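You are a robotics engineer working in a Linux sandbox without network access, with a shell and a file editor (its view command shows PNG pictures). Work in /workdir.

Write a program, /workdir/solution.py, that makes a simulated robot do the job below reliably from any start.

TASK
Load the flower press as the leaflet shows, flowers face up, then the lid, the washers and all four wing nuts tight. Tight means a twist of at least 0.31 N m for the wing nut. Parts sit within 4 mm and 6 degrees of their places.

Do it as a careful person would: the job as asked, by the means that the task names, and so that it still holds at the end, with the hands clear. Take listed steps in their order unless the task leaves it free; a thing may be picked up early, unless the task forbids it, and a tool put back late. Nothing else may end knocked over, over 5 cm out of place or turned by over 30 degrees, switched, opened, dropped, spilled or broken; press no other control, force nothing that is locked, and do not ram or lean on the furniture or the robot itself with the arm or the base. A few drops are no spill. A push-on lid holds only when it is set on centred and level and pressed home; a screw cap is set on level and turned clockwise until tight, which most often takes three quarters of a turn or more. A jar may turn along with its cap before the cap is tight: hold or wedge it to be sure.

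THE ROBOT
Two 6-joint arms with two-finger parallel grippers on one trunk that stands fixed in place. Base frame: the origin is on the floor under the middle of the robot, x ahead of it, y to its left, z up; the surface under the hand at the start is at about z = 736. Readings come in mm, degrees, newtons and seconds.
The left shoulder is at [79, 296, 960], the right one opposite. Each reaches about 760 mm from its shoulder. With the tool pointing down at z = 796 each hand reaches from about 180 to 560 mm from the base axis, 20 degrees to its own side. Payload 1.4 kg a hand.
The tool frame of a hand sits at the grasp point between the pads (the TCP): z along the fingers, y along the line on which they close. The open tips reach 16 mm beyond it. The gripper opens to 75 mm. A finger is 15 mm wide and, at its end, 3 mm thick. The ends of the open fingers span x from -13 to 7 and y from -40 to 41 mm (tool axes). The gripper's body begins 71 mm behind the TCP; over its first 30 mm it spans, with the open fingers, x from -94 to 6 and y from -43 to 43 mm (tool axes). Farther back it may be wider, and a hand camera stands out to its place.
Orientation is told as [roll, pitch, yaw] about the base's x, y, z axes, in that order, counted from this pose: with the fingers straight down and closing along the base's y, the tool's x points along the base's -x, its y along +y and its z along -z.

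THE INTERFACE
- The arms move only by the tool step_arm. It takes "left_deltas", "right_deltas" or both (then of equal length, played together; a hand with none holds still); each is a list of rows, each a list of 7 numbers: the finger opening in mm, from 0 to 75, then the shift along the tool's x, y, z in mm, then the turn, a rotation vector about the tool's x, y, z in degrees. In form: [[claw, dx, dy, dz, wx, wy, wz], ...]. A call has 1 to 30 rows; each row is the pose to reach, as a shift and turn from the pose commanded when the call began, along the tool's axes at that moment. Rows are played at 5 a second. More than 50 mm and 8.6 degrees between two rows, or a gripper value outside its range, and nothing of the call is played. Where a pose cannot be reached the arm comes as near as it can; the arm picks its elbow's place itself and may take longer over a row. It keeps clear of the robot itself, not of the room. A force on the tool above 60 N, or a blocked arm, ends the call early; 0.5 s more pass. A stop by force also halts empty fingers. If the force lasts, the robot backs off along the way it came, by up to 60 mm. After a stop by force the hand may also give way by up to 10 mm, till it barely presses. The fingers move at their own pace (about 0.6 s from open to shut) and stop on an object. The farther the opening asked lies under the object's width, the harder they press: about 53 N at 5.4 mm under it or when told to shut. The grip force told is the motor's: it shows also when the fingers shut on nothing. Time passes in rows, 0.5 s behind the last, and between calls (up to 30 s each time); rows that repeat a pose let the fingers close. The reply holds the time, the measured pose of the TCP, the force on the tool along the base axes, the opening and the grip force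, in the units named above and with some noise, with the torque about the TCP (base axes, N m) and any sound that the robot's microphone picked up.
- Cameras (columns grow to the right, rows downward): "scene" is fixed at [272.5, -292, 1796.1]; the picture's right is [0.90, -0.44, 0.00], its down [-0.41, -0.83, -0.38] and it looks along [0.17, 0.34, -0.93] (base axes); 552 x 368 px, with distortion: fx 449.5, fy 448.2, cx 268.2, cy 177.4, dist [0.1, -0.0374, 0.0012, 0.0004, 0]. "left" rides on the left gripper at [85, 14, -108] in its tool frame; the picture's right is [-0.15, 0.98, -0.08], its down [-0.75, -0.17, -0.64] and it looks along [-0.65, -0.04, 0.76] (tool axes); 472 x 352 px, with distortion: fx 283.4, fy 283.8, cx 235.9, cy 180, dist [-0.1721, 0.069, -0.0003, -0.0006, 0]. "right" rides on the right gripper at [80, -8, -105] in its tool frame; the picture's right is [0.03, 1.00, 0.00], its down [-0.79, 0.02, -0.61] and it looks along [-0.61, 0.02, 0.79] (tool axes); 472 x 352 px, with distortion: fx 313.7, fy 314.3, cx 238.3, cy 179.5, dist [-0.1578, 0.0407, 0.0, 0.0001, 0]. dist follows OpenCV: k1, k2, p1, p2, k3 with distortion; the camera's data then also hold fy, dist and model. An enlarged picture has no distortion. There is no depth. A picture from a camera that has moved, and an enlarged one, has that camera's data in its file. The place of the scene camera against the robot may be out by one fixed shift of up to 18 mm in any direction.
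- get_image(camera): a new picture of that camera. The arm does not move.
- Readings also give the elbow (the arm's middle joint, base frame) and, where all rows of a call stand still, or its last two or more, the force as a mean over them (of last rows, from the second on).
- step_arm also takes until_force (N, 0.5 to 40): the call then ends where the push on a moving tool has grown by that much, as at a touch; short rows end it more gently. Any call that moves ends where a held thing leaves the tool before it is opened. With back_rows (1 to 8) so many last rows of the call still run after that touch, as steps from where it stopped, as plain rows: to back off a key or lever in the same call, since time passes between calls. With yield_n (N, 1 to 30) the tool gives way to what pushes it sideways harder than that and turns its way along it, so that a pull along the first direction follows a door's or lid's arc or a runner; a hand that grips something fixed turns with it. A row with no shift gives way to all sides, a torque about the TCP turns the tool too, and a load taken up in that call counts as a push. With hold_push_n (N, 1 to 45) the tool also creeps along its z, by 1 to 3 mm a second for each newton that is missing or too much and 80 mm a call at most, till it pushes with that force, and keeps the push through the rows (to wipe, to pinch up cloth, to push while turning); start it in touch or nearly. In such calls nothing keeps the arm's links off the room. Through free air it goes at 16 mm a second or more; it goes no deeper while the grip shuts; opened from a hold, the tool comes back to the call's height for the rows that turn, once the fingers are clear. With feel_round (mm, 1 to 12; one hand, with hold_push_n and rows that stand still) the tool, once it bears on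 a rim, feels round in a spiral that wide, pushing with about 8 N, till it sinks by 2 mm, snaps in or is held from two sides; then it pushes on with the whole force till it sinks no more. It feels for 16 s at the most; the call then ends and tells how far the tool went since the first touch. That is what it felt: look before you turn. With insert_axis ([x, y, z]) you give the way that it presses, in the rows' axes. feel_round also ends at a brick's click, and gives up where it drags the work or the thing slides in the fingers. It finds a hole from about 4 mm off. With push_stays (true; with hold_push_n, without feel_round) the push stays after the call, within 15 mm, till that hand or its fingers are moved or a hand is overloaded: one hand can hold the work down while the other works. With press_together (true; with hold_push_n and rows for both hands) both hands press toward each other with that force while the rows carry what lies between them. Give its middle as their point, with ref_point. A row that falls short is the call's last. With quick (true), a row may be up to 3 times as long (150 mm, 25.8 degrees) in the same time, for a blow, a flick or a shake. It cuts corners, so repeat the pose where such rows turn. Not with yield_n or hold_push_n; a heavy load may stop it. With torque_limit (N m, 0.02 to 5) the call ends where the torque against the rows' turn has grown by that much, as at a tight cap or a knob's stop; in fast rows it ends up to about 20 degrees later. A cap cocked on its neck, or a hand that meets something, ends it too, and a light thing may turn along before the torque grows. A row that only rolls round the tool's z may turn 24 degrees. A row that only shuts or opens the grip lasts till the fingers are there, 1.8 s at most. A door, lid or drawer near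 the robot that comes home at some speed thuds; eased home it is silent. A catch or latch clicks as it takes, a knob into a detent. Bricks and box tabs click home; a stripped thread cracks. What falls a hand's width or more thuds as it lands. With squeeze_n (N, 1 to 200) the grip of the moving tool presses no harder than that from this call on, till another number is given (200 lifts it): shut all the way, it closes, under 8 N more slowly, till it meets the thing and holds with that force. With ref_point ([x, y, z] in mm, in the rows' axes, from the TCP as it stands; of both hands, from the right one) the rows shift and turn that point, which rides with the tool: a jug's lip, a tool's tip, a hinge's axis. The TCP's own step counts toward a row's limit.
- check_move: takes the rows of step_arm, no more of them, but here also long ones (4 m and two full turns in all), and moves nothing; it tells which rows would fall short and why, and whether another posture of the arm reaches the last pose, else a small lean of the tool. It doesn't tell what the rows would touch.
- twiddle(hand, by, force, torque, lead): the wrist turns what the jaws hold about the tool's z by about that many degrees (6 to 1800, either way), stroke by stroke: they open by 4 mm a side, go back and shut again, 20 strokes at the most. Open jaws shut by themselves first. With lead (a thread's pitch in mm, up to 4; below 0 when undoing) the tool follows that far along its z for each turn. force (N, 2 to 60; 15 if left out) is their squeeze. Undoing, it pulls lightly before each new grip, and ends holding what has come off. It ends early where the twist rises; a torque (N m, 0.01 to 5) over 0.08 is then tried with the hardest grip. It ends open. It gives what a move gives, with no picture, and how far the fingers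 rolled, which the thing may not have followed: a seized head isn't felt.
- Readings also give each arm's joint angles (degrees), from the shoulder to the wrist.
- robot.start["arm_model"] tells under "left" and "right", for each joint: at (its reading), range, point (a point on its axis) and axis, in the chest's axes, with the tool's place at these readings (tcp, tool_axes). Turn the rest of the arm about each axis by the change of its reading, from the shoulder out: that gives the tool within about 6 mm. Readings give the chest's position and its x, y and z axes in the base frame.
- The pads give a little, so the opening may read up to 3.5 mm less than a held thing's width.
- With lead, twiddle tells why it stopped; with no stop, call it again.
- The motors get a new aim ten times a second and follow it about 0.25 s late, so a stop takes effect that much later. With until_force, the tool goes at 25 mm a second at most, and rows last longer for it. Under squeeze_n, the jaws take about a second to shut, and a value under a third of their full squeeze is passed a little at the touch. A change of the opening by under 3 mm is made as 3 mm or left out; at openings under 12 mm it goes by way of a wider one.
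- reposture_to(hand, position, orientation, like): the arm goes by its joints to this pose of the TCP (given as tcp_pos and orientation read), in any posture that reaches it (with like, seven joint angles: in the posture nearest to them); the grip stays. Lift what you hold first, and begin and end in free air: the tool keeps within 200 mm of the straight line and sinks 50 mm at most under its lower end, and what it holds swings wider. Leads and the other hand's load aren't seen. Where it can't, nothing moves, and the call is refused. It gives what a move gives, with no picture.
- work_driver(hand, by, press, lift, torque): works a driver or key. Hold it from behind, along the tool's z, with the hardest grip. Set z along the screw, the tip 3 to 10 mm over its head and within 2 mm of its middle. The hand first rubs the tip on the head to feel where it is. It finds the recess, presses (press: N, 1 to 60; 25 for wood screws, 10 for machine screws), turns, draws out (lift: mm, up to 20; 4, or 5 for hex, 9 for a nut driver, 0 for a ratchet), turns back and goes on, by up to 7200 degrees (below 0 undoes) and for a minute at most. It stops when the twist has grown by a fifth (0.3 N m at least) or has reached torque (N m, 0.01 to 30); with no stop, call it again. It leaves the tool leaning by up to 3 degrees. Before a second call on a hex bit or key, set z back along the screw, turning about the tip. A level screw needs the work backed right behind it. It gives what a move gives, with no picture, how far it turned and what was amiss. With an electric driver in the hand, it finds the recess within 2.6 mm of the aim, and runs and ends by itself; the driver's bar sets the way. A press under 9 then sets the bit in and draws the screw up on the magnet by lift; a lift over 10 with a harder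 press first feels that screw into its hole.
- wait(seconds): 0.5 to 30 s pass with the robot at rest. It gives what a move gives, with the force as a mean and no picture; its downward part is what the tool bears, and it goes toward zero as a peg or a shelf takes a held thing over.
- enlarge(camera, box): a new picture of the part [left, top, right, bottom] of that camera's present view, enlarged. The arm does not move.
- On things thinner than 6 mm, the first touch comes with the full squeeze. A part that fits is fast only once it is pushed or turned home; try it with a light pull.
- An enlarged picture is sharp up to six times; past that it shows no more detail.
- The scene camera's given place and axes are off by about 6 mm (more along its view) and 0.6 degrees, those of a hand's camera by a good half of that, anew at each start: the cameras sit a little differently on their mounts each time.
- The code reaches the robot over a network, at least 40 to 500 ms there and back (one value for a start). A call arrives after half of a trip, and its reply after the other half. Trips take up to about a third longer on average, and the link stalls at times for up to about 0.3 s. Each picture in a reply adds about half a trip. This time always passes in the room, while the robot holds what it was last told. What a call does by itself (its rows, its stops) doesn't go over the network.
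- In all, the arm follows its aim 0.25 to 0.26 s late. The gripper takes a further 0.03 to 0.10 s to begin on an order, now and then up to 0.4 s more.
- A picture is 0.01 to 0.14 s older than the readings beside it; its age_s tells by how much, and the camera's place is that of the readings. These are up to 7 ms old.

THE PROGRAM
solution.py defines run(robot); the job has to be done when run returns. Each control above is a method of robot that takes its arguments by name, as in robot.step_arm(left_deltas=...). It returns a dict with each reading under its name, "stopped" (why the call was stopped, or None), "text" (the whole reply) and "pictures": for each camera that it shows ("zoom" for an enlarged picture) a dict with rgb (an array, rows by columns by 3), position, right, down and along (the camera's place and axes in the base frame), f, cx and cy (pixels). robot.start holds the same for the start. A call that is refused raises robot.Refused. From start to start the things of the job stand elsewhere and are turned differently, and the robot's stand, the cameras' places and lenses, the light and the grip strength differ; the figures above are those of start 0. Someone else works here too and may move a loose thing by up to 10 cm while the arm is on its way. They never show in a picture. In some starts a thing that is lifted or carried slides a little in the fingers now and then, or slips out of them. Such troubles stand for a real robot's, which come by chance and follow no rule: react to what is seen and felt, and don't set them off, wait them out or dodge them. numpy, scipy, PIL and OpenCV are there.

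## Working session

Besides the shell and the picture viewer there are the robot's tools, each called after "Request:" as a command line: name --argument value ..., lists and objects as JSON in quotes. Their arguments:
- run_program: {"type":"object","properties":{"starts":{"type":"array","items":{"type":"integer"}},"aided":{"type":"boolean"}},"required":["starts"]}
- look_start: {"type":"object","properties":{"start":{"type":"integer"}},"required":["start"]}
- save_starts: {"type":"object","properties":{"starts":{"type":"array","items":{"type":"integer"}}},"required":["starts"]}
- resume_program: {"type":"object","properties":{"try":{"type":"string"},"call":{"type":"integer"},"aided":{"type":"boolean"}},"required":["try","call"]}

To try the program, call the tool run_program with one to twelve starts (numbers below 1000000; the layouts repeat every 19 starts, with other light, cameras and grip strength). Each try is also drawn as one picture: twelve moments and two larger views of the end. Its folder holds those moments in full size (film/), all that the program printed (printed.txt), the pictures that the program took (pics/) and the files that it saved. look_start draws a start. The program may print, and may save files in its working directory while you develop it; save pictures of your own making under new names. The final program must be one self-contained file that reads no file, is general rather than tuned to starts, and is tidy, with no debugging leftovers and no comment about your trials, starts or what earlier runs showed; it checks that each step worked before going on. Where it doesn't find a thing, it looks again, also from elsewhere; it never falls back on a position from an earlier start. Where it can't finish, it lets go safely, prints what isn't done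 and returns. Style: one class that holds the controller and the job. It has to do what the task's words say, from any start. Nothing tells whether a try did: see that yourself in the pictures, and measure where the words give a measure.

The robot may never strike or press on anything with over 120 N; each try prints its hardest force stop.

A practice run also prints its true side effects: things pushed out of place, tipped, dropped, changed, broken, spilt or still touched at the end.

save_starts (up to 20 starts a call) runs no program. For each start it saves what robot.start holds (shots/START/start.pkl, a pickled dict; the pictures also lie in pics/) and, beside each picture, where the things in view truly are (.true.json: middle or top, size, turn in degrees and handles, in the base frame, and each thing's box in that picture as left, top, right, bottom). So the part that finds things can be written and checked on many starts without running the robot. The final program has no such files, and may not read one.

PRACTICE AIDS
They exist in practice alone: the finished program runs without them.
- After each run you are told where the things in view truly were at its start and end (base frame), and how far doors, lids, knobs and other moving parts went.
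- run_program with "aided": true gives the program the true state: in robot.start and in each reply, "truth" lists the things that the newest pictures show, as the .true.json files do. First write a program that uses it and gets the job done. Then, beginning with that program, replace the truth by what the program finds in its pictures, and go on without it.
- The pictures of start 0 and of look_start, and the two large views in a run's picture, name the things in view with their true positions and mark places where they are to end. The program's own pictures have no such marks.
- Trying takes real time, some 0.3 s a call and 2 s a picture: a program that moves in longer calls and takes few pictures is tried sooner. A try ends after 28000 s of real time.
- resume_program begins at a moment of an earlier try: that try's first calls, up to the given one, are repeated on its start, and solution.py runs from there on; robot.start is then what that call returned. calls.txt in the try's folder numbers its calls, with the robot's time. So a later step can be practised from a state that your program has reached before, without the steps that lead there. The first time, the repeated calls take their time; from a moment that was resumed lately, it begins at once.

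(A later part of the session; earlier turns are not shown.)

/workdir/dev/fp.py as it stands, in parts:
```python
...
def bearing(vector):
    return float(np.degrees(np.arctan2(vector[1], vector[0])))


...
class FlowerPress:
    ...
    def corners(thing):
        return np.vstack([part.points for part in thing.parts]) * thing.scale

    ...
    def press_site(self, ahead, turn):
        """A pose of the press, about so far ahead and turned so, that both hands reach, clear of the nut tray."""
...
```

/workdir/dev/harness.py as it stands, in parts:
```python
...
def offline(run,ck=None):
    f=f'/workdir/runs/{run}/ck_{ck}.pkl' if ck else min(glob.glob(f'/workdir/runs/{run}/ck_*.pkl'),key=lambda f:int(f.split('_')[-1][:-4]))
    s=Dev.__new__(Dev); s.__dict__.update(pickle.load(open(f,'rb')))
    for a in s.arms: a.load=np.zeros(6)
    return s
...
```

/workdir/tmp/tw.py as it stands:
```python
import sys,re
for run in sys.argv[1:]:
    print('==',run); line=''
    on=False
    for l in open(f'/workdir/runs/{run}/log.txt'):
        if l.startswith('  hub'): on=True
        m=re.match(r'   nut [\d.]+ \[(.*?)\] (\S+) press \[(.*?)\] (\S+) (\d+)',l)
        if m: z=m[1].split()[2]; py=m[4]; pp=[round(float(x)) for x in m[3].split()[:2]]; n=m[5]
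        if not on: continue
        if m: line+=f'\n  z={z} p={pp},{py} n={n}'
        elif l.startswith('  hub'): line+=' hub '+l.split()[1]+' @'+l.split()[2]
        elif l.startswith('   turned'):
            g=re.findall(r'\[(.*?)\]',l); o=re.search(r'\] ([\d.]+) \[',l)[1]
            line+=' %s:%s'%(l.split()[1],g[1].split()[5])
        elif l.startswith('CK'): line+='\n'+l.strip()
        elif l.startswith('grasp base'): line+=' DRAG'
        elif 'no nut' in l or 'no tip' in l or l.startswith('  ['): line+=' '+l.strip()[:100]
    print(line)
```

```bash
cd /workdir && for k in 0 7 9 10 11 12 13 14 15 16 17 18; do echo "== $k"; grep -E '^CK' runs/029_start$k/log.txt | sed -E 's/CK (STEP )?//; s/ t=[0-9]+//; s/real=//' | tr '\n' ';' | cut -c1-900; echo; done
```

```text
== 0
calibrate 5 5;get_to_know 89 137;arrange 184 341;spacer 245 457;daisy 307 573;spacer 374 699;pansy 463 874;spacer 542 1046;fern 615 1183;spacer 671 1299;load_cards 696 1349;lid 740 1441;washer 821 1594;washer 859 1667;washer 896 1754;washer 931 1818;close_press 932 1819;nut 980 1902;nut 1054 2028;nut 1137 2152;nut 1232 2288;run_down 1334 2615;run_down 1437 2933;run_down 1569 3338;run_down 1683 3681;tighten 1772 4143;tighten 1864 4603;tighten 1933 4866;tighten 2023 5244;fasten 2024 5245;

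== 7
calibrate 92 266;get_to_know 176 429;arrange 265 615;spacer 331 721;daisy 381 811;spacer 437 926;pansy 493 1003;spacer 545 1078;fern 587 1149;spacer 639 1231;load_cards 664 1278;lid 745 1438;washer 828 1587;washer 867 1664;washer 908 1742;fail 1260 2844;

== 9
calibrate 92 264;get_to_know 176 436;arrange 268 641;spacer 324 762;daisy 381 897;spacer 438 1029;fern 486 1121;spacer 535 1232;pansy 580 1322;spacer 629 1428;load_cards 654 1477;lid 704 1571;washer 872 1898;washer 906 1964;washer 946 2037;washer 1009 2142;close_press 1010 2143;nut 1052 2212;nut 1086 2270;nut 1121 2334;nut 1162 2401;run_down 1315 2868;run_down 1450 3305;run_down 1747 4396;run_down 1879 4847;tighten 1961 5297;fail 2017 5623;

== 10
calibrate 92 230;get_to_know 176 431;arrange 243 597;spacer 307 756;daisy 363 903;spacer 417 1049;pansy 477 1188;spacer 541 1365;fern 593 1502;spacer 658 1653;load_cards 686 1716;lid 737 1827;washer 907 2171;washer 943 2246;washer 979 2321;washer 1051 2455;close_press 1052 2456;nut 1090 2523;nut 1126 2588;nut 1261 2851;nut 1322 2965;run_down 1439 3366;run_down 1549 3782;run_down 1688 4303;run_down 1808 4721;tighten 1901 5334;fail 1947 5611;

== 11
calibrate 92 231;get_to_know 194 474;arrange 263 639;spacer 327 796;daisy 389 966;spacer 457 1112;pansy 541 1308;spacer 603 1459;fern 690 1658;spacer 746 1773;load_cards 774 1826;lid 826 1936;washer 1004 2258;washer 1042 2327;washer 1095 2430;washer 1314 2779;close_press 1315 2780;nut 1350 2837;nut 1409 2935;nut 1477 3068;nut 1510 3127;run_down 1622 3503;run_down 1742 3903;run_down 1901 4487;run_down 2055 5031;fail 2126 5607;

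== 12
calibrate 92 275;get_to_know 178 453;arrange 268 649;spacer 327 750;daisy 383 860;spacer 431 959;pansy 485 1040;spacer 537 1125;fern 598 1238;spacer 672 1354;load_cards 699 1415;lid 763 1549;washer 838 1685;washer 876 1766;washer 913 1841;washer 960 1939;close_press 961 1940;nut 994 1995;nut 1042 2066;nut 1089 2154;nut 1228 2388;fail 1344 2696;

== 13
calibrate 92 263;get_to_know 176 441;arrange 332 782;spacer 390 929;daisy 444 1038;spacer 500 1172;pansy 558 1305;spacer 626 1462;fern 690 1598;spacer 768 1749;load_cards 797 1808;lid 854 1916;washer 945 2062;washer 987 2137;washer 1044 2278;fail 1481 2980;

== 14
calibrate 92 259;get_to_know 176 428;arrange 315 716;spacer 471 1057;daisy 625 1433;spacer 700 1596;fern 823 1862;spacer 965 2100;pansy 1055 2246;spacer 1169 2437;load_cards 1254 2575;lid 1468 2920;washer 1708 3326;washer 1803 3510;fail 2193 4054;

== 15
calibrate 92 262;get_to_know 176 428;arrange 267 632;spacer 332 762;daisy 388 893;spacer 440 994;fern 493 1087;spacer 554 1222;fail 692 1442;

== 16
calibrate 92 207;get_to_know 182 426;arrange 270 630;spacer 327 777;daisy 381 911;spacer 439 1049;fern 505 1194;spacer 580 1381;pansy 636 1508;spacer 781 1834;load_cards 809 1889;lid 861 1982;washer 965 2158;fail 1438 3263;

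== 17
calibrate 92 274;get_to_know 176 460;arrange 307 780;spacer 369 957;daisy 436 1092;spacer 490 1234;fail 611 1516;

== 18
calibrate 92 241;get_to_know 176 415;arrange 264 605;spacer 313 713;daisy 367 832;spacer 425 975;fern 485 1076;spacer 560 1248;pansy 616 1359;spacer 691 1514;load_cards 717 1561;lid 768 1655;washer 861 1823;washer 903 1910;washer 944 1994;washer 980 2057;close_press 981 2058;nut 1019 2120;nut 1062 2184;nut 1105 2253;nut 1150 2334;fail 1192 2515;
```

```bash
cd /workdir && python3 tmp/ev.py 'CK STEP close_press' 'hub' 40 029_start12 029_start18 029_start0 029_start10 029_start9 029_start11
```

```text
== 029_start12 24
 nut 287,-216,748 r(0,0,6.5),0,14,0,0 c8.6 s.37/.94.. GRIP2.6 g-7.8 nut65.4 CK nut 994
 nut 338,-380,748 r(0,0,6.5),0,14,0,0 c10.8 s.27/.44 s.27/.35 s.27/.41 s.27/.45 s.27/.39 s.26/.42 s.29/.31 s.27/.22 s.27/.22 s.26/.28 s.26/.32 s.26/.26 s.22/.25 s.22/.33 s.21/.32 s.21/.32 s.21/.25 s.21/.25
 nut 394,-141,748 None s.30/.68
 nut 437,-195,751 r(0,0,11.5),0,12,0,0 c11.2 s.47/.89.. GRIP2.6 g-8.4 nut65.29 CK nut 1042
 nut 394,-141,748 None
 nut 401,-102,748 None
 nut 387,-102,748 l(0,0,6.5),180,14,15,0 c9.4
 nut 374,-107,748 r(0,0,9),0,13,0,0 c6.0
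 nut 364,-116,748 r(0,0,6.5),0,14,0,0 c5.4
 nut 357,-128,748 r(0,0,6.5),0,14,0,0 c5.4
 nut 354,-141,748 r(0,0,6.5),0,14,0,0 c5.4
 nut 357,-155,748 r(0,0,6.5),0,14,0,0 c5.4
 nut 364,-167,748 r(0,0,6.5),0,14,0,0 c5.4
 nut 374,-176,748 r(0,0,6.5),0,14,0,0 c5.8
 nut 387,-181,748 r(0,0,11.5),0,12,15,0 c10.9
 nut 401,-181,748 None DRAW1.6 s.42/.88
 nut 393,-147,748 l(0,0,6.5),180,14,30,0 c14.7 s.52/.90!. GRIP2.6 g-8.1 nut65.52 CK nut 1089 s.42/.86
 nut 368,-329,748 r(0,0,6.5),0,14,0,0 c9.6 s.38/.89.. GRIP2.6 g0.6 g0.3 g0.5 g-8.0 nut65.45 CK nut 1228
 base 327,69,779 l(0,0,67),30,0,0,0 c2.8 B.93.. GRIP25.2 B.88
 base 315,20,779 l(0,0,67),0,0,0,0 c2.8 B.92.. GRIP25.2 B.85
 base 313,15,779 l(0,0,67),0,0,0,0 c2.8 B.91.. GRIP25.2 B.86
 base 312,12,779 l(0,0,67),0,0,0,0 c2.8 B.91.. GRIP25.2 B.84
 base 311,12,779 l(0,0,67),0,0,0,0 c2.8 B.91.. GRIP25.2 B.85
 base 311,12,779 l(0,0,67),0,0,0,0 c2.8 B.91.. GRIP25.2 B.85 CK fail 1344
== 029_start18 30
 nut 340,-381,758 r(0,0,6.5),0,14,0,0 c9.7 s.45/.91.. GRIP2.4 g-7.5 nut65.23 CK nut 1019
 nut 423,-246,758 None s.45/.93
 nut 429,-180,761 r(0,0,6.5),0,14,0,0 c8.2 s.56/.92.. GRIP2.4 g-7.4 nut65.36 CK nut 1062
 nut 434,-94,761 r(0,0,6.5),180,14,0,0 c11.3 s.51/.91.. GRIP2.4 g-6.6 nut65.47 CK nut 1105
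 nut 423,-245,758 None
 nut 463,-245,758 None
 nut 383,-245,758 r(0,0,11.5),0,12,15,0 c11.9
 nut 385,-259,758 r(0,0,6.5),0,14,0,0 c5.3
 nut 392,-271,758 r(0,0,6.5),0,14,0,0 c5.3
 nut 403,-280,758 r(0,0,6.5),0,14,0,0 c5.3
 nut 416,-285,758 r(0,0,6.5),0,14,0,0 c5.3
 nut 430,-285,758 r(0,0,6.5),0,14,0,0 c5.3
 nut 443,-280,758 r(0,0,6.5),0,14,0,0 c5.3
 nut 453,-271,758 r(0,0,6.5),0,14,0,0 c5.3
 nut 460,-259,758 r(0,0,6.5),0,14,0,0 c5.3 DRAW3.4 s.58/.92
 nut 419,-250,758 None
 nut 459,-250,758 None
 nut 382,-237,758 r(0,0,11.5),0,12,15,0 c11.7
 nut 379,-250,758 r(0,0,11.5),0,12,15,0 c10.5
 nut 382,-264,758 r(0,0,6.5),0,14,0,0 c5.3
 nut 389,-276,758 r(0,0,6.5),0,14,0,0 c5.3
 nut 399,-285,758 r(0,0,6.5),0,14,0,0 c5.3
 nut 412,-290,758 r(0,0,6.5),0,14,0,0 c5.3
 nut 426,-290,758 r(0,0,6.5),0,14,0,0 c5.3
 nut 439,-285,758 r(0,0,6.5),0,14,0,0 c5.3
 nut 450,-276,758 r(0,0,6.5),0,14,0,0 c5.3
 nut 457,-264,758 r(0,0,6.5),0,14,0,0 c5.3 DRAW1.6 s.48/.90
 nut 384,-251,758 r(0,0,6.5),0,14,0,0 c10.0 s.55/.91.. GRIP2.4 g-8.2 nut65.28 CK nut 1150
 base 344,66,787 l(0,0,67),180,0,0,0 c2.8 B.88.. GRIP23.6 B.85
 base 359,119,787 l(0,0,67),150,0,0,0 c2.8 B.90.. GRIP23.5 B.83 CK fail 1192
== 029_start0 11
 nut 444,-195,749 r(0,0,6.5),0,14,0,0 c8.4 s.61/.91.. GRIP2.5 g-7.6 nut64.66 CK nut 980
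 nut 336,-378,744 r(0,0,13),-90,0,0,0 c13.2 s.52/.81.. GRIP30.8 berth96 s.52/.87
 nut 345,-376,743 r(0,0,13),90,0,45,0 c4.7 s.41/.91.. GRIP30.8 berth20 s.36/.89
 nut 340,-385,745 r(0,0,6.5),180,14,0,0 c8.2 s.36/.93.. GRIP2.5 g-8.4 nut64.83 CK nut 1054
 nut 450,-285,743 r(0,0,13),-90,0,0,0 c13.9 s.63/.89.. GRIP30.8 berth96 s.48/.88
 nut 343,-376,743 r(0,0,13),90,0,45,0 c4.6 s.43/.91.. GRIP30.8 berth20 s.33/.91
 nut 337,-385,745 r(0,0,6.5),180,14,0,0 c8.5 s.36/.93.. GRIP2.5 g-7.5 nut64.71 CK nut 1137
 nut 388,-200,742 r(0,0,13),90,0,0,0 c14.8 s.81/.95.. GRIP30.8 berth96 s.52/.83
 nut 341,-219,742 r(0,0,13),90,0,45,0 c5.5 s.44/.91.. GRIP30.8 berth41 s.49/.91
 nut 349,-230,745 r(0,0,6.5),180,14,0,0 c8.2 s.55/.93.. GRIP2.5 g-8.6 nut64.65 CK nut 1232
 base 337,2,776 l(0,0,67),195,0,0,0 c2.8 B.92.. GRIP24.4 B.89 nut64.64
== 029_start10 8
 nut 449,-166,757 r(0,0,6.5),180,14,0,0 c8.3 s.54/.90.. GRIP2.4 g-7.5 nut65.15 CK nut 1090
 nut 486,-314,757 r(0,0,6.5),0,14,0,0 c8.2 s.48/.92.. GRIP2.4 g-7.9 nut65.45 CK nut 1126
 nut 406,-309,751 r(0,0,13),-90,0,0,0 c14.1 s.45/.81... GRIP30.4 berth96 s.51/.65
 nut 345,-378,752 r(0,0,13),90,0,45,0 c4.5 s.38/.94.... GRIP30.0 berth20 s.35/.88
 nut 338,-383,753 r(0,0,6.5),180,14,0,0 c8.3 s.38/.93.. GRIP2.4 g0.8 g-7.7 nut65.36 CK nut 1261
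 nut 475,-240,753 r(0,0,13),90,0,45,0 c5.9 s.56/.90.. GRIP30.4 berth41 s.46/.90
 nut 339,-388,753 r(0,0,6.5),180,14,0,0 c8.1 s.59/.92.. GRIP2.4 g-8.4 nut65.2 CK nut 1322
 base 346,-10,784 r(0,0,67),45,0,0,0 c2.8 B.80.. GRIP24.0 B.85 nut65.36
== 029_start9 5
 nut 328,-183,753 r(0,0,6.5),0,14,0,0 c8.2 s.45/.92.. GRIP2.4 g-6.2 nut66.48 CK nut 1052
 nut 340,-381,753 r(0,0,6.5),0,14,0,0 c8.1 s.61/.90.. GRIP2.4 g-6.1 nut66.72 CK nut 1086
 nut 415,-292,753 r(0,0,6.5),180,14,0,0 c8.3 s.34/.92.. GRIP2.4 g-5.4 nut66.79 CK nut 1121
 nut 477,-293,756 r(0,0,6.5),0,14,0,0 c8.1 s.52/.92.. GRIP2.4 g-6.3 nut66.49 CK nut 1162
 base 342,-6,783 r(0,0,67),255,0,0,0 c2.8 B.89.. GRIP23.5 B.86 nut66.83
== 029_start11 5
 nut 326,-196,756 r(0,0,6.5),0,14,0,0 c8.1 s.57/.92.. GRIP2.5 g-6.9 nut64.46 CK nut 1350
 nut 436,-17,759 l(0,0,6.5),0,14,0,0 c8.8 s.43/.88.. GRIP2.5 g-7.8 nut64.96 CK nut 1409
 nut 443,-158,759 r(0,0,6.5),0,14,0,0 c8.2 s.43/.89.. GRIP2.5 g0.6 g-7.4 nut64.6 CK nut 1477
 nut 467,-240,756 r(0,0,6.5),180,14,0,0 c8.3 s.39/.93.. GRIP2.5 g-7.5 nut64.46 CK nut 1510
 base 315,-7,784 r(0,0,67),30,0,0,0 c2.8 B.86.. GRIP23.0 B.89 nut64.79
```

```bash
cd /workdir && cat > tmp/a1.py <<'E'
import sys; sys.path.insert(0,'/workdir/dev')
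from harness import *
for run,ck in (('029_start12',1228),('029_start12',1344),('029_start18',1150),('029_start18',1192),('029_start9',1162),('029_start0',1232),('029_start10',1322),('029_start11',1510)):
    s=offline(run,ck); site=s.press_site(*s.FOR_TURNING)
    print(run,ck,'site',site[:2,3],bearing(site[:,0]),'press',s.press.frame[:3,3],bearing(s.press.frame[:,0]))
    for t in s.things: print('    ',t.kind,t.frame[:3,3],'%.0f'%bearing(t.frame[:,0]), np.ptp(s.corners(t),axis=0))
E
python3 tmp/a1.py; tail -30 runs/029_start12/log.txt | cut -c1-200; tail -30 runs/029_start18/log.txt | cut -c1-200
```

```text
029_start12 1228 site [330. -10.] 100.0 press [327.    69.4  738.09] -126.70417709579705
     tray [547.73 417.2  738.39] -1 [284.  274.   13.5]
     tray [540.8  -92.03 738.63] 1 [258.13 259.29  13.5 ]
     base [327.    69.4  738.09] -127 [162.02  97.21  81.67]
029_start12 1344 site [330. -10.] 100.0 press [311.26  11.41 738.43] -80.47462069268589
     tray [547.73 417.2  738.39] -1 [284.  274.   13.5]
     tray [540.8  -92.03 738.63] 1 [258.13 259.29  13.5 ]
     base [311.26  11.41 738.43] -80 [162.02  97.21  81.67]
029_start18 1150 site [360. 120.] 110.0 press [343.69  65.86 748.1 ] 59.96809568408697
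     tray [501.84 378.97 748.76] 9 [274.73 268.69  13.5 ]
     tray [ 522.54 -104.29  749.  ] 1 [254.8  260.31  13.5 ]
     base [343.69  65.86 748.1 ] 60 [152.85  91.71  77.05]
029_start18 1192 site [360. 120.] 110.0 press [360.08 120.44 748.99] 100.93573181609366
     tray [501.84 378.97 748.76] 9 [274.73 268.69  13.5 ]
     tray [ 522.54 -104.29  749.  ] 1 [254.8  260.31  13.5 ]
     base [360.08 120.44 748.99] 101 [152.85  91.71  77.05]
029_start9 1162 site [360. -10.] 110.0 press [342.05  -6.4  744.69] 56.33834546549227
     tray [525.7  306.83 744.23] 5 [297.92 294.36  13.5 ]
     tray [ 543.15 -202.77  744.43] 11 [234.55 236.12  13.5 ]
     base [342.05  -6.4  744.69] 56 [151.91  91.15  76.57]
029_start0 1232 site [340. -10.] 100.0 press [336.82   1.66 735.63] 54.293471180718086
     tray [576.93 368.06 735.15] -13 [300.55 294.77  13.5 ]
     tray [ 542.84 -133.98  736.23] -2 [244.23 247.68  13.5 ]
     base [336.82   1.66 735.63] 54 [158.93  95.36  80.11]
029_start10 1322 site [360. -10.] 110.0 press [345.93 -10.34 743.9 ] 57.54844472878537
     tray [551.26 281.25 743.61] -5 [302.49 300.28  13.5 ]
     tray [ 560.25 -222.79  744.47] 11 [252.76 252.79  13.5 ]
     base [345.93 -10.34 743.9 ] 58 [157.51  94.51  79.39]
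029_start11 1510 site [330. -10.] 100.0 press [314.85  -7.08 746.64] 54.207050572261764
     tray [463.8  434.63 746.48] -1 [300.41 290.46  13.5 ]
     tray [534.6  -84.54 747.12] -4 [248.44 249.42  13.5 ]
     base [314.85  -7.08 746.64] 54 [149.75  89.85  75.48]
   spot base 0.37 0.86 [311.52  12.03 779.28] -81 0
grasp base [311.52  12.03 779.28] ('left', [(0, 0, 67), 0, 0, 0, 0], 45, '2.8')
   spot base 0.20 0.91 [312.31  12.15 779.64] -81 0
   settled [-0.44  0.56 -0.19  0.26  0.17 -0.45] [ 50.97  39.96  86.46  54.28  87.61 -31.32]
   settled [-0.24  0.18 -0.18  0.15  0.   -0.23] [ 50.98  39.88  86.52  54.52  87.4  -31.69]
  seized 25.2 [-0.01 -0.12  0.19 -0.16  0.01  0.07]
   spot base 0.34 0.84 [310.67  11.62 779.22] -81 0
grasp base [310.67  11.62 779.22] ('left', [(0, 0, 67), 0, 0, 0, 0], 45, '2.8')
   spot base 0.19 0.91 [312.08  12.08 779.79] -80 0
   settled [-0.07  0.48 -0.8   0.14  0.46  0.16] [ 51.23  39.61  86.71  54.21  87.91 -31.5 ]
   settled [-0.   -0.16 -0.23 -0.19  0.52  0.16] [ 51.25  39.58  86.96  54.19  88.17 -31.49]
  seized 25.2 [-0.2   0.5   0.41  0.17 -0.54 -0.27]
   spot base 0.34 0.85 [311.28  11.89 779.27] -80 0
grasp base [311.28  11.89 779.27] ('left', [(0, 0, 67), 0, 0, 0, 0], 45, '2.8')
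   spot base 0.20 0.91 [312.    11.6  779.83] -80 0
   settled [1.15 0.23 0.08 0.04 0.14 0.15] [ 51.09  39.83  86.73  54.4   87.72 -31.31]
   settled [-0.51 -0.6   0.21  0.37 -0.08 -0.22] [ 51.02  39.81  86.71  54.21  87.19 -31.4 ]
  seized 25.2 [-0.03 -0.08 -0.2  -0.43  0.04  0.12]
   spot base 0.37 0.85 [311.26  11.41 779.26] -80 0
Traceback (most recent call last):
  File "/workdir/dev/harness.py", line 44, in job
    for f in [s.calibrate,s.get_to_know,s.arrange,s.load_cards,s.close_press,s.fasten][first:last]: f(); s.mark('STEP '+f.__name__)
                                                                                                    ~^^
  File "/workdir/dev/fp.py", line 2034, in fasten
    self.shift_press(site)
    ~~~~~~~~~~~~~~~~^^^^^^
  File "/workdir/dev/fp.py", line 1617, in shift_press
    raise RuntimeError("the press could not be slid within reach")
RuntimeError: the press could not be slid within reach
CK fail 1344 t=1848 real=2696
   nut 0.94 [-52.43  29.56  65.28] -105.2 press [343.69  65.86 748.1 ] 60.0 1149
CK nut 1150 t=1571 real=2334
grasp base [343.69  65.86 786.63] ('left', [(0, 0, 67), 180, 0, 0, 0], 45, '2.8')
   spot base 0.18 0.88 [344.01  66.06 787.61] 60 0
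   settled [-0.18 -0.11 -0.06  0.11 -0.2   0.18] [ 47.48  30.84 100.28  45.97  89.7  -73.7 ]
   settled [-0.45 -0.47 -0.08  0.11 -0.2   0.24] [ 47.48  30.84 100.28  45.97  89.7  -73.7 ]
  seized 23.6 [ 0.61  0.41  0.13 -0.11  0.2  -0.22]
   spot base 0.38 0.85 [359.45 119.22 787.34] 80 0
grasp base [359.45 119.22 787.34] ('left', [(0, 0, 67), 150, 0, 0, 0], 45, '2.8')
   spot base 0.21 0.90 [358.47 120.04 787.21] 80 0
   settled [ 0.34  0.41 -0.37 -0.24 -0.02  0.03] [ 39.89  24.72 109.89  42.56  90.18 -90.68]
   settled [ 0.2   0.05 -0.39 -0.24 -0.02 -0.28] [ 39.89  24.72 109.89  42.56  90.18 -90.68]
  seized 23.5 [-0.05 -0.26  0.46  0.26  0.03  0.65]
   spot base 0.36 0.83 [360.08 120.44 787.52] 101 0
Traceback (most recent call last):
  File "/workdir/dev/harness.py", line 44, in job
    for f in [s.calibrate,s.get_to_know,s.arrange,s.load_cards,s.close_press,s.fasten][first:last]: f(); s.mark('STEP '+f.__name__)
                                                                                                    ~^^
  File "/workdir/dev/fp.py", line 2039, in fasten
    work(arm, nut)
    ~~~~^^^^^^^^^^
  File "/workdir/dev/fp.py", line 1933, in run_down
    stroke = self.hover(arm, nut, braced=False)
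  File "/workdir/dev/fp.py", line 1897, in hover
    first, last = self.stroke(arm, nut)
                  ~~~~~~~~~~~^^^^^^^^^^
  File "/workdir/dev/fp.py", line 1868, in stroke
    raise RuntimeError("the press has got out of the hands' reach")
RuntimeError: the press has got out of the hands' reach
CK fail 1192 t=1652 real=2515
```

```bash
cd /workdir && ls runs/029_start12 | head; ls runs/029_start12/film; ls runs/*.png 2>/dev/null | tail -3
```

```text
93_746_1982.cal
calls.txt
ck_1042.pkl
ck_1089.pkl
ck_1228.pkl
ck_1344.pkl
ck_178.pkl
ck_268.pkl
ck_327.pkl
ck_383.pkl
00_0s.png
01_47s.png
02_94s.png
03_183s.png
04_300s.png
05_469s.png
06_646s.png
07_839s.png
08_1036s.png
09_1275s.png
10_1571s.png
11_1848s.png
```

```bash
cd /workdir && python3 tmp/tw.py 029_start9 | cut -c1-170 | head -110
```

```text
== 029_start9
 hub 12.4 @-28 -76:0.05
  z=66.85 p=[359, -11],108.5 n=1194 hub 12.4 @105 -76:0.09
  z=66.33 p=[360, -13],106.6 n=1204 hub 12.4 @105 -76:0.06
  z=65.82 p=[360, -14],105.4 n=1212 hub 12.4 @104 -76:0.08
  z=65.29 p=[361, -16],103.3 n=1220 hub 12.4 @104 -76:0.
  z=64.78 p=[363, -17],100.6 n=1230 hub 12.4 @104 -77:0.09
  z=64.29 p=[368, -16],91.6 n=1238 hub 12.4 @104 -77:0.08
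  z=63.81 p=[371, -17],86.5 n=1248 hub 12.2 @104 -77:0.07
  z=63.25 p=[372, -19],85.1 n=1258 hub 12.4 @104 -78:0.08
  z=62.77 p=[375, -20],78.6 n=1266 hub 12.2 @103 -78:0.05
  z=62.19 p=[376, -22],77.3 n=1273 hub 12.1 @103 -78:0.06
  z=61.74 p=[377, -25],72.7 n=1282 hub 12.5 @103 -79:0.05
  z=61.43 p=[377, -25],70.9 n=1290 hub 12.4 @102 -79:0.1
  z=60.93 p=[377, -25],68.7 n=1298 hub 12.2 @102 -79:0.07
  z=60.37 p=[377, -25],67.6 n=1306 hub 12.2 @102 -79:0.05
  z=59.78 p=[377, -27],66.9 n=1314
CK run_down 1315 t=1985 real=2868 DRAG
  z=66.79 p=[363, -11],109.0 n=1335 hub 12.4 @3 -73:0.09
  z=66.71 p=[361, -11],106.6 n=1343 hub 12.4 @108 -73:0.06
  z=66.28 p=[359, -12],104.5 n=1351 hub 12.4 @108 -73:0.11
  z=65.75 p=[358, -13],103.2 n=1359 hub 12.2 @109 -73:0.09
  z=65.24 p=[358, -14],103.1 n=1367 hub 12.2 @109 -73:0.08
  z=64.69 p=[356, -14],99.9 n=1375 hub 12.4 @109 -73:0.07
  z=64.2 p=[358, -17],94.2 n=1384 hub 12.4 @108 -73:0.08
  z=63.68 p=[357, -18],93.7 n=1392 hub 12.4 @109 -74:0.04
  z=63.21 p=[356, -17],91.8 n=1401 hub 12.2 @108 -73:0.04
  z=62.67 p=[355, -18],90.8 n=1409 hub 12.4 @108 -73:0.03
  z=61.97 p=[354, -19],88.8 n=1417 hub 12.4 @109 -73:0.06
  z=61.59 p=[354, -19],87.7 n=1425 hub 12.2 @108 -70:0.05
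  z=61.27 p=[352, -20],85.3 n=1433 hub 12.1 @111 -70:0.05
  z=60.65 p=[352, -20],83.6 n=1441 hub 12.2 @112 -70:0.05
  z=60.19 p=[351, -21],82.8 n=1449
CK run_down 1450 t=2238 real=3305 DRAG
  z=66.79 p=[364, -11],108.7 n=1471 hub 12.0 @2 -160:0.01 DRAG
  z=66.57 p=[358, -19],108.6 n=1504 hub 11.5 @32 -161:0.04 DRAG
  z=66.11 p=[351, -25],108.7 n=1539
  z=66.15 p=[351, -24],108.8 n=1542 hub 12.4 @-92 -162:0.05
  z=65.92 p=[341, -28],97.8 n=1549 hub 12.4 @19 -162:0.05 DRAG
  z=65.61 p=[351, -25],108.6 n=1580
  z=65.55 p=[350, -25],108.5 n=1583 hub 12.2 @55 -162:0.05
  z=64.75 p=[345, -25],104.4 n=1591 hub 12.1 @20 -162:0.05
  z=64.35 p=[326, -34],84.7 n=1598
  z=63.95 p=[328, -33],85.0 n=1601 hub 11.8 @7 -162:0.09 DRAG
  z=63.76 p=[356, -19],110.1 n=1632 hub 15.6 @46
  z=63.96 p=[355, -20],110.1 n=1639 hub 11.8 @50 -161:0.06
  z=63.31 p=[335, -29],87.0 n=1647
  z=63.41 p=[335, -30],87.0 n=1650 hub 12.7 @37 -161:0.
  z=62.88 p=[318, -29],70.5 n=1660
  z=62.79 p=[319, -28],70.8 n=1663 hub 12.0 @11 -163:0.06
  z=62.23 p=[308, -26],59.4 n=1670 hub 12.4 @28 -163:0.04
  z=61.79 p=[297, -21],51.2 n=1677 hub 12.4 @19 -161:0.1
  z=61.53 p=[282, -15],37.2 n=1685
  z=61.51 p=[283, -14],37.4 n=1688 hub 12.1 @14 -163:0.04 no nut 0.58 DRAG
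  z=61.12 p=[358, -11],108.2 n=1724 hub 11.8 @-86 -160:0.07
  z=60.98 p=[341, -19],88.3 n=1731 hub 11.6 @17 -160:0.04
  z=60.36 p=[330, -18],76.1 n=1738 hub 12.0 @26 -160:0.08
  z=59.94 p=[327, -16],74.5 n=1746
CK run_down 1747 t=2826 real=4396 DRAG
  z=67.01 p=[363, -18],108.7 n=1772 hub 12.0 @17 -154:0.07
  z=66.6 p=[364, -16],111.2 n=1780 hub 11.9 @27 -154:0.07
  z=66.02 p=[367, -13],112.2 n=1790 hub 12.1 @27 -154:0.08
  z=65.49 p=[370, -9],113.7 n=1797 hub 12.1 @28 -154:0.07
  z=64.97 p=[373, -5],115.4 n=1804 hub 12.4 @29 -153:0.07
  z=64.41 p=[377, 0],118.2 n=1812 hub 12.2 @29 -152:0.02
  z=63.76 p=[378, 3],120.0 n=1820 hub 12.4 @29 -151:0.08
  z=63.49 p=[381, 8],121.4 n=1827 hub 12.2 @31 -151:0.04
  z=62.76 p=[384, 13],123.9 n=1835 hub 12.1 @30 -150:0.05
  z=62.17 p=[384, 17],122.2 n=1842 hub 12.2 @31 -150:0.06
  z=61.77 p=[384, 20],119.7 n=1849 hub 12.4 @32 -149:0.04
  z=61.36 p=[386, 25],119.6 n=1857 hub 12.1 @33 -149:0.09
  z=60.88 p=[386, 28],117.0 n=1864 hub 12.2 @33 -148:0.08
  z=60.37 p=[386, 31],117.2 n=1871 hub 12.2 @34 -148:0.11
  z=59.9 p=[388, 35],117.5 n=1878
CK run_down 1879 t=3083 real=4847 DRAG
  z=59.95 p=[366, 1],110.5 n=1901
  z=59.86 p=[366, 1],110.7 n=1904 hub 12.2 @-108 -153:0.03 -158:0.06
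  z=59.82 p=[364, 0],109.6 n=1915 hub 12.2 @21 -24:0.16 -61:0.18 -96:0.25 -126:0.27 -154:0.3 -158:0.2
  z=59.48 p=[364, -1],108.5 n=1937 hub 12.2 @23 -11:0.32 -35:0.3 -60:0.29 -87:0.42 -103:0.74
  z=58.98 p=[374, -5],98.1 n=1957
  z=59. p=[373, -7],97.7 n=1960
CK tighten 1961 t=3209 real=5297 DRAG
  z=59.85 p=[359, -4],110.5 n=1987 hub 12.1 @27 -18:0.08 -61:0.07 -105:0.09 -147:0.17 -153:0.19
  z=59.5 p=[359, -4],107.2 n=2005 hub 12.4 @28 -7:0.26 -35:0.25 -65:0.33 -88:0.39
CK fail 2017 t=3307 real=5623
```

```bash
cd /workdir && python3 tmp/tw.py 029_start0 | cut -c1-260 | head -110
```

```text
== 029_start0
 hub 13.2 @-8 -80:0.08
  z=64.55 p=[342, -9],96.5 n=1261 hub 12.9 @101 -80:0.08
  z=64.19 p=[343, -11],95.1 n=1268 hub 13.2 @101 -80:0.05
  z=63.6 p=[344, -13],91.1 n=1277 hub 12.9 @101 -80:0.06
  z=63.01 p=[345, -15],89.6 n=1284 hub 13.4 @100 -81:0.08
  z=62.5 p=[346, -16],87.8 n=1292 hub 13.2 @99 -81:0.05
  z=61.85 p=[347, -18],83.5 n=1299 hub 12.9 @100 -81:0.1
  z=61.54 p=[349, -20],79.7 n=1307 hub 12.6 @100 -82:0.09
  z=61.22 p=[350, -21],75.5 n=1317 hub 12.9 @100 -82:0.1
  z=60.61 p=[350, -21],74.2 n=1325 hub 12.9 @99 -82:0.08
  z=60.2 p=[349, -21],73.7 n=1333
CK run_down 1334 t=1746 real=2615 DRAG
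  z=63.37 p=[342, -11],97.7 n=1355 hub 12.9 @7 -74:0.11
  z=64.27 p=[339, -11],95.8 n=1362 hub 12.9 @107 -74:0.06
  z=64.08 p=[339, -11],95.5 n=1369 hub 12.9 @107 -74:0.07
  z=63.58 p=[338, -11],94.5 n=1379 hub 12.9 @108 -74:0.05
  z=63.03 p=[338, -10],92.0 n=1387 hub 12.9 @108 -74:0.08
  z=62.36 p=[335, -9],90.0 n=1396 hub 12.9 @108 -74:0.06
  z=61.85 p=[333, -9],88.1 n=1404 hub 13.2 @108 -73:0.06
  z=61.46 p=[332, -8],87.0 n=1412 hub 12.9 @109 -73:0.11
  z=61.12 p=[332, -7],84.6 n=1419 hub 12.9 @109 -73:0.09
  z=60.59 p=[329, -6],82.6 n=1429 hub 12.9 @108 -73:0.09
  z=60.02 p=[328, -5],81.3 n=1436
CK run_down 1437 t=1918 real=2933 DRAG
  z=64.54 p=[341, -13],97.7 n=1460 hub 12.9 @-9 -165:0.09 DRAG
  z=64.28 p=[339, -32],97.4 n=1495
  z=64.32 p=[339, -30],97.5 n=1498 hub 13.2 @54 -167:0.11
  z=63.8 p=[339, -29],94.5 n=1506 hub 13.2 @14 -167:0.08
  z=63.34 p=[340, -28],91.3 n=1514 hub 13.2 @15 -167:0.07
  z=62.73 p=[339, -27],89.1 n=1523 hub 12.9 @15 -164:0.09
  z=62.14 p=[340, -27],87.8 n=1532 hub 12.9 @19 -164:0.08
  z=61.69 p=[341, -26],87.4 n=1541 hub 13.2 @17 -163:0.07
  z=61.31 p=[341, -25],86.3 n=1550 hub 12.9 @19 -163:0.1
  z=60.69 p=[341, -25],84.7 n=1558 hub 13.2 @17 -163:0.09
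  z=60.25 p=[339, -24],81.1 n=1568
CK run_down 1569 t=2145 real=3338 DRAG
  z=64.73 p=[345, -15],97.6 n=1590 hub 12.9 @-10 -156:0.03
  z=64.82 p=[344, -15],97.5 n=1598 hub 12.9 @25 -156:0.08
  z=64.16 p=[344, -13],92.5 n=1608 hub 13.2 @26 -156:0.08
  z=63.83 p=[347, -11],90.5 n=1616 hub 12.9 @26 -156:0.1
  z=63.25 p=[349, -9],87.7 n=1626 hub 12.9 @25 -155:0.1
  z=62.55 p=[352, -7],85.4 n=1634 hub 13.2 @27 -155:0.08
  z=62.13 p=[354, -7],83.5 n=1644 hub 12.9 @26 -154:0.07
  z=61.81 p=[358, -6],82.4 n=1652 hub 12.9 @27 -154:0.04
  z=61.9 p=[357, -6],79.8 n=1660 hub 4.5 @28
  z=61.43 p=[361, -4],79.4 n=1666 hub 12.6 @27 -154:0.06
  z=60.67 p=[365, -3],77.3 n=1674 hub 12.9 @28 -153:0.1
  z=60.25 p=[366, 0],71.5 n=1682
CK run_down 1683 t=2342 real=3681 DRAG
  z=60.36 p=[345, -7],98.6 n=1706 hub 12.6 @35 -10:0.02 -55:0.05 -100:0.06 -145:0.04 -164:0.12
  z=59.8 p=[346, -7],96.7 n=1725 hub 12.9 @18 -22:0.05 -67:0.08 -110:0.07 -154:0.17 -164:0.2
  z=59.27 p=[349, -5],93.8 n=1744 hub 12.9 @18 -15:0.17 -51:0.21 -84:0.24 -114:0.27 -142:0.42 -158:0.77
  z=59.27 p=[353, -9],87.8 n=1767
  z=59.17 p=[353, -9],87.6 n=1771
CK tighten 1772 t=2474 real=4143 DRAG
  z=60.19 p=[339, -1],100.5 n=1796 hub 12.9 @56 11:0.08 -32:0.07 -76:0.04 -121:0.04 -155:0.1
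  z=59.79 p=[342, 0],98.7 n=1814 hub 12.9 @26 -15:0.09 -58:0.1 -99:0.18 -135:0.19 -155:0.25
  z=59.33 p=[349, 1],90.8 n=1835
  z=59.23 p=[349, 1],90.9 n=1839 hub 12.9 @27 -2:0.31 -27:0.35 -49:0.37 -69:0.46 -81:0.66
  z=58.87 p=[351, 1],88.3 n=1860
  z=58.93 p=[351, 0],88.1 n=1863
CK tighten 1864 t=2607 real=4603 DRAG
  z=59.95 p=[338, 6],99.8 n=1892 hub 13.2 @125 80:0.02 35:0.08 -8:0.06 -53:0.07 -78:0.06
  z=59.46 p=[339, 6],101.4 n=1912 hub 13.2 @103 58:0.44 43:0.74
  z=59.48 p=[333, 18],86.3 n=1928
  z=59.35 p=[335, 16],85.9 n=1932
CK tighten 1933 t=2718 real=4866 DRAG
  z=59.95 p=[333, 2],99.1 n=1955 hub 12.9 @127 82:0.09 40:0.03 -5:0.05 -50:0.08 -72:0.
  z=59.47 p=[332, 3],98.1 n=1973 hub 12.9 @109 64:0.06 20:0.16 -17:0.2 -51:0.09 -72:0.28
  z=59.18 p=[325, 2],88.1 n=1991
  z=59.21 p=[326, 2],87.9 n=1995 hub 13.2 @118 91:0.31 66:0.34 43:0.41 27:0.43 11:0.51 3:0.68
  z=58.93 p=[324, 5],83.6 n=2019
  z=59.03 p=[327, 3],82.9 n=2022
CK tighten 2023 t=2845 real=5244
CK STEP fasten 2024 t=2846 real=5245
```

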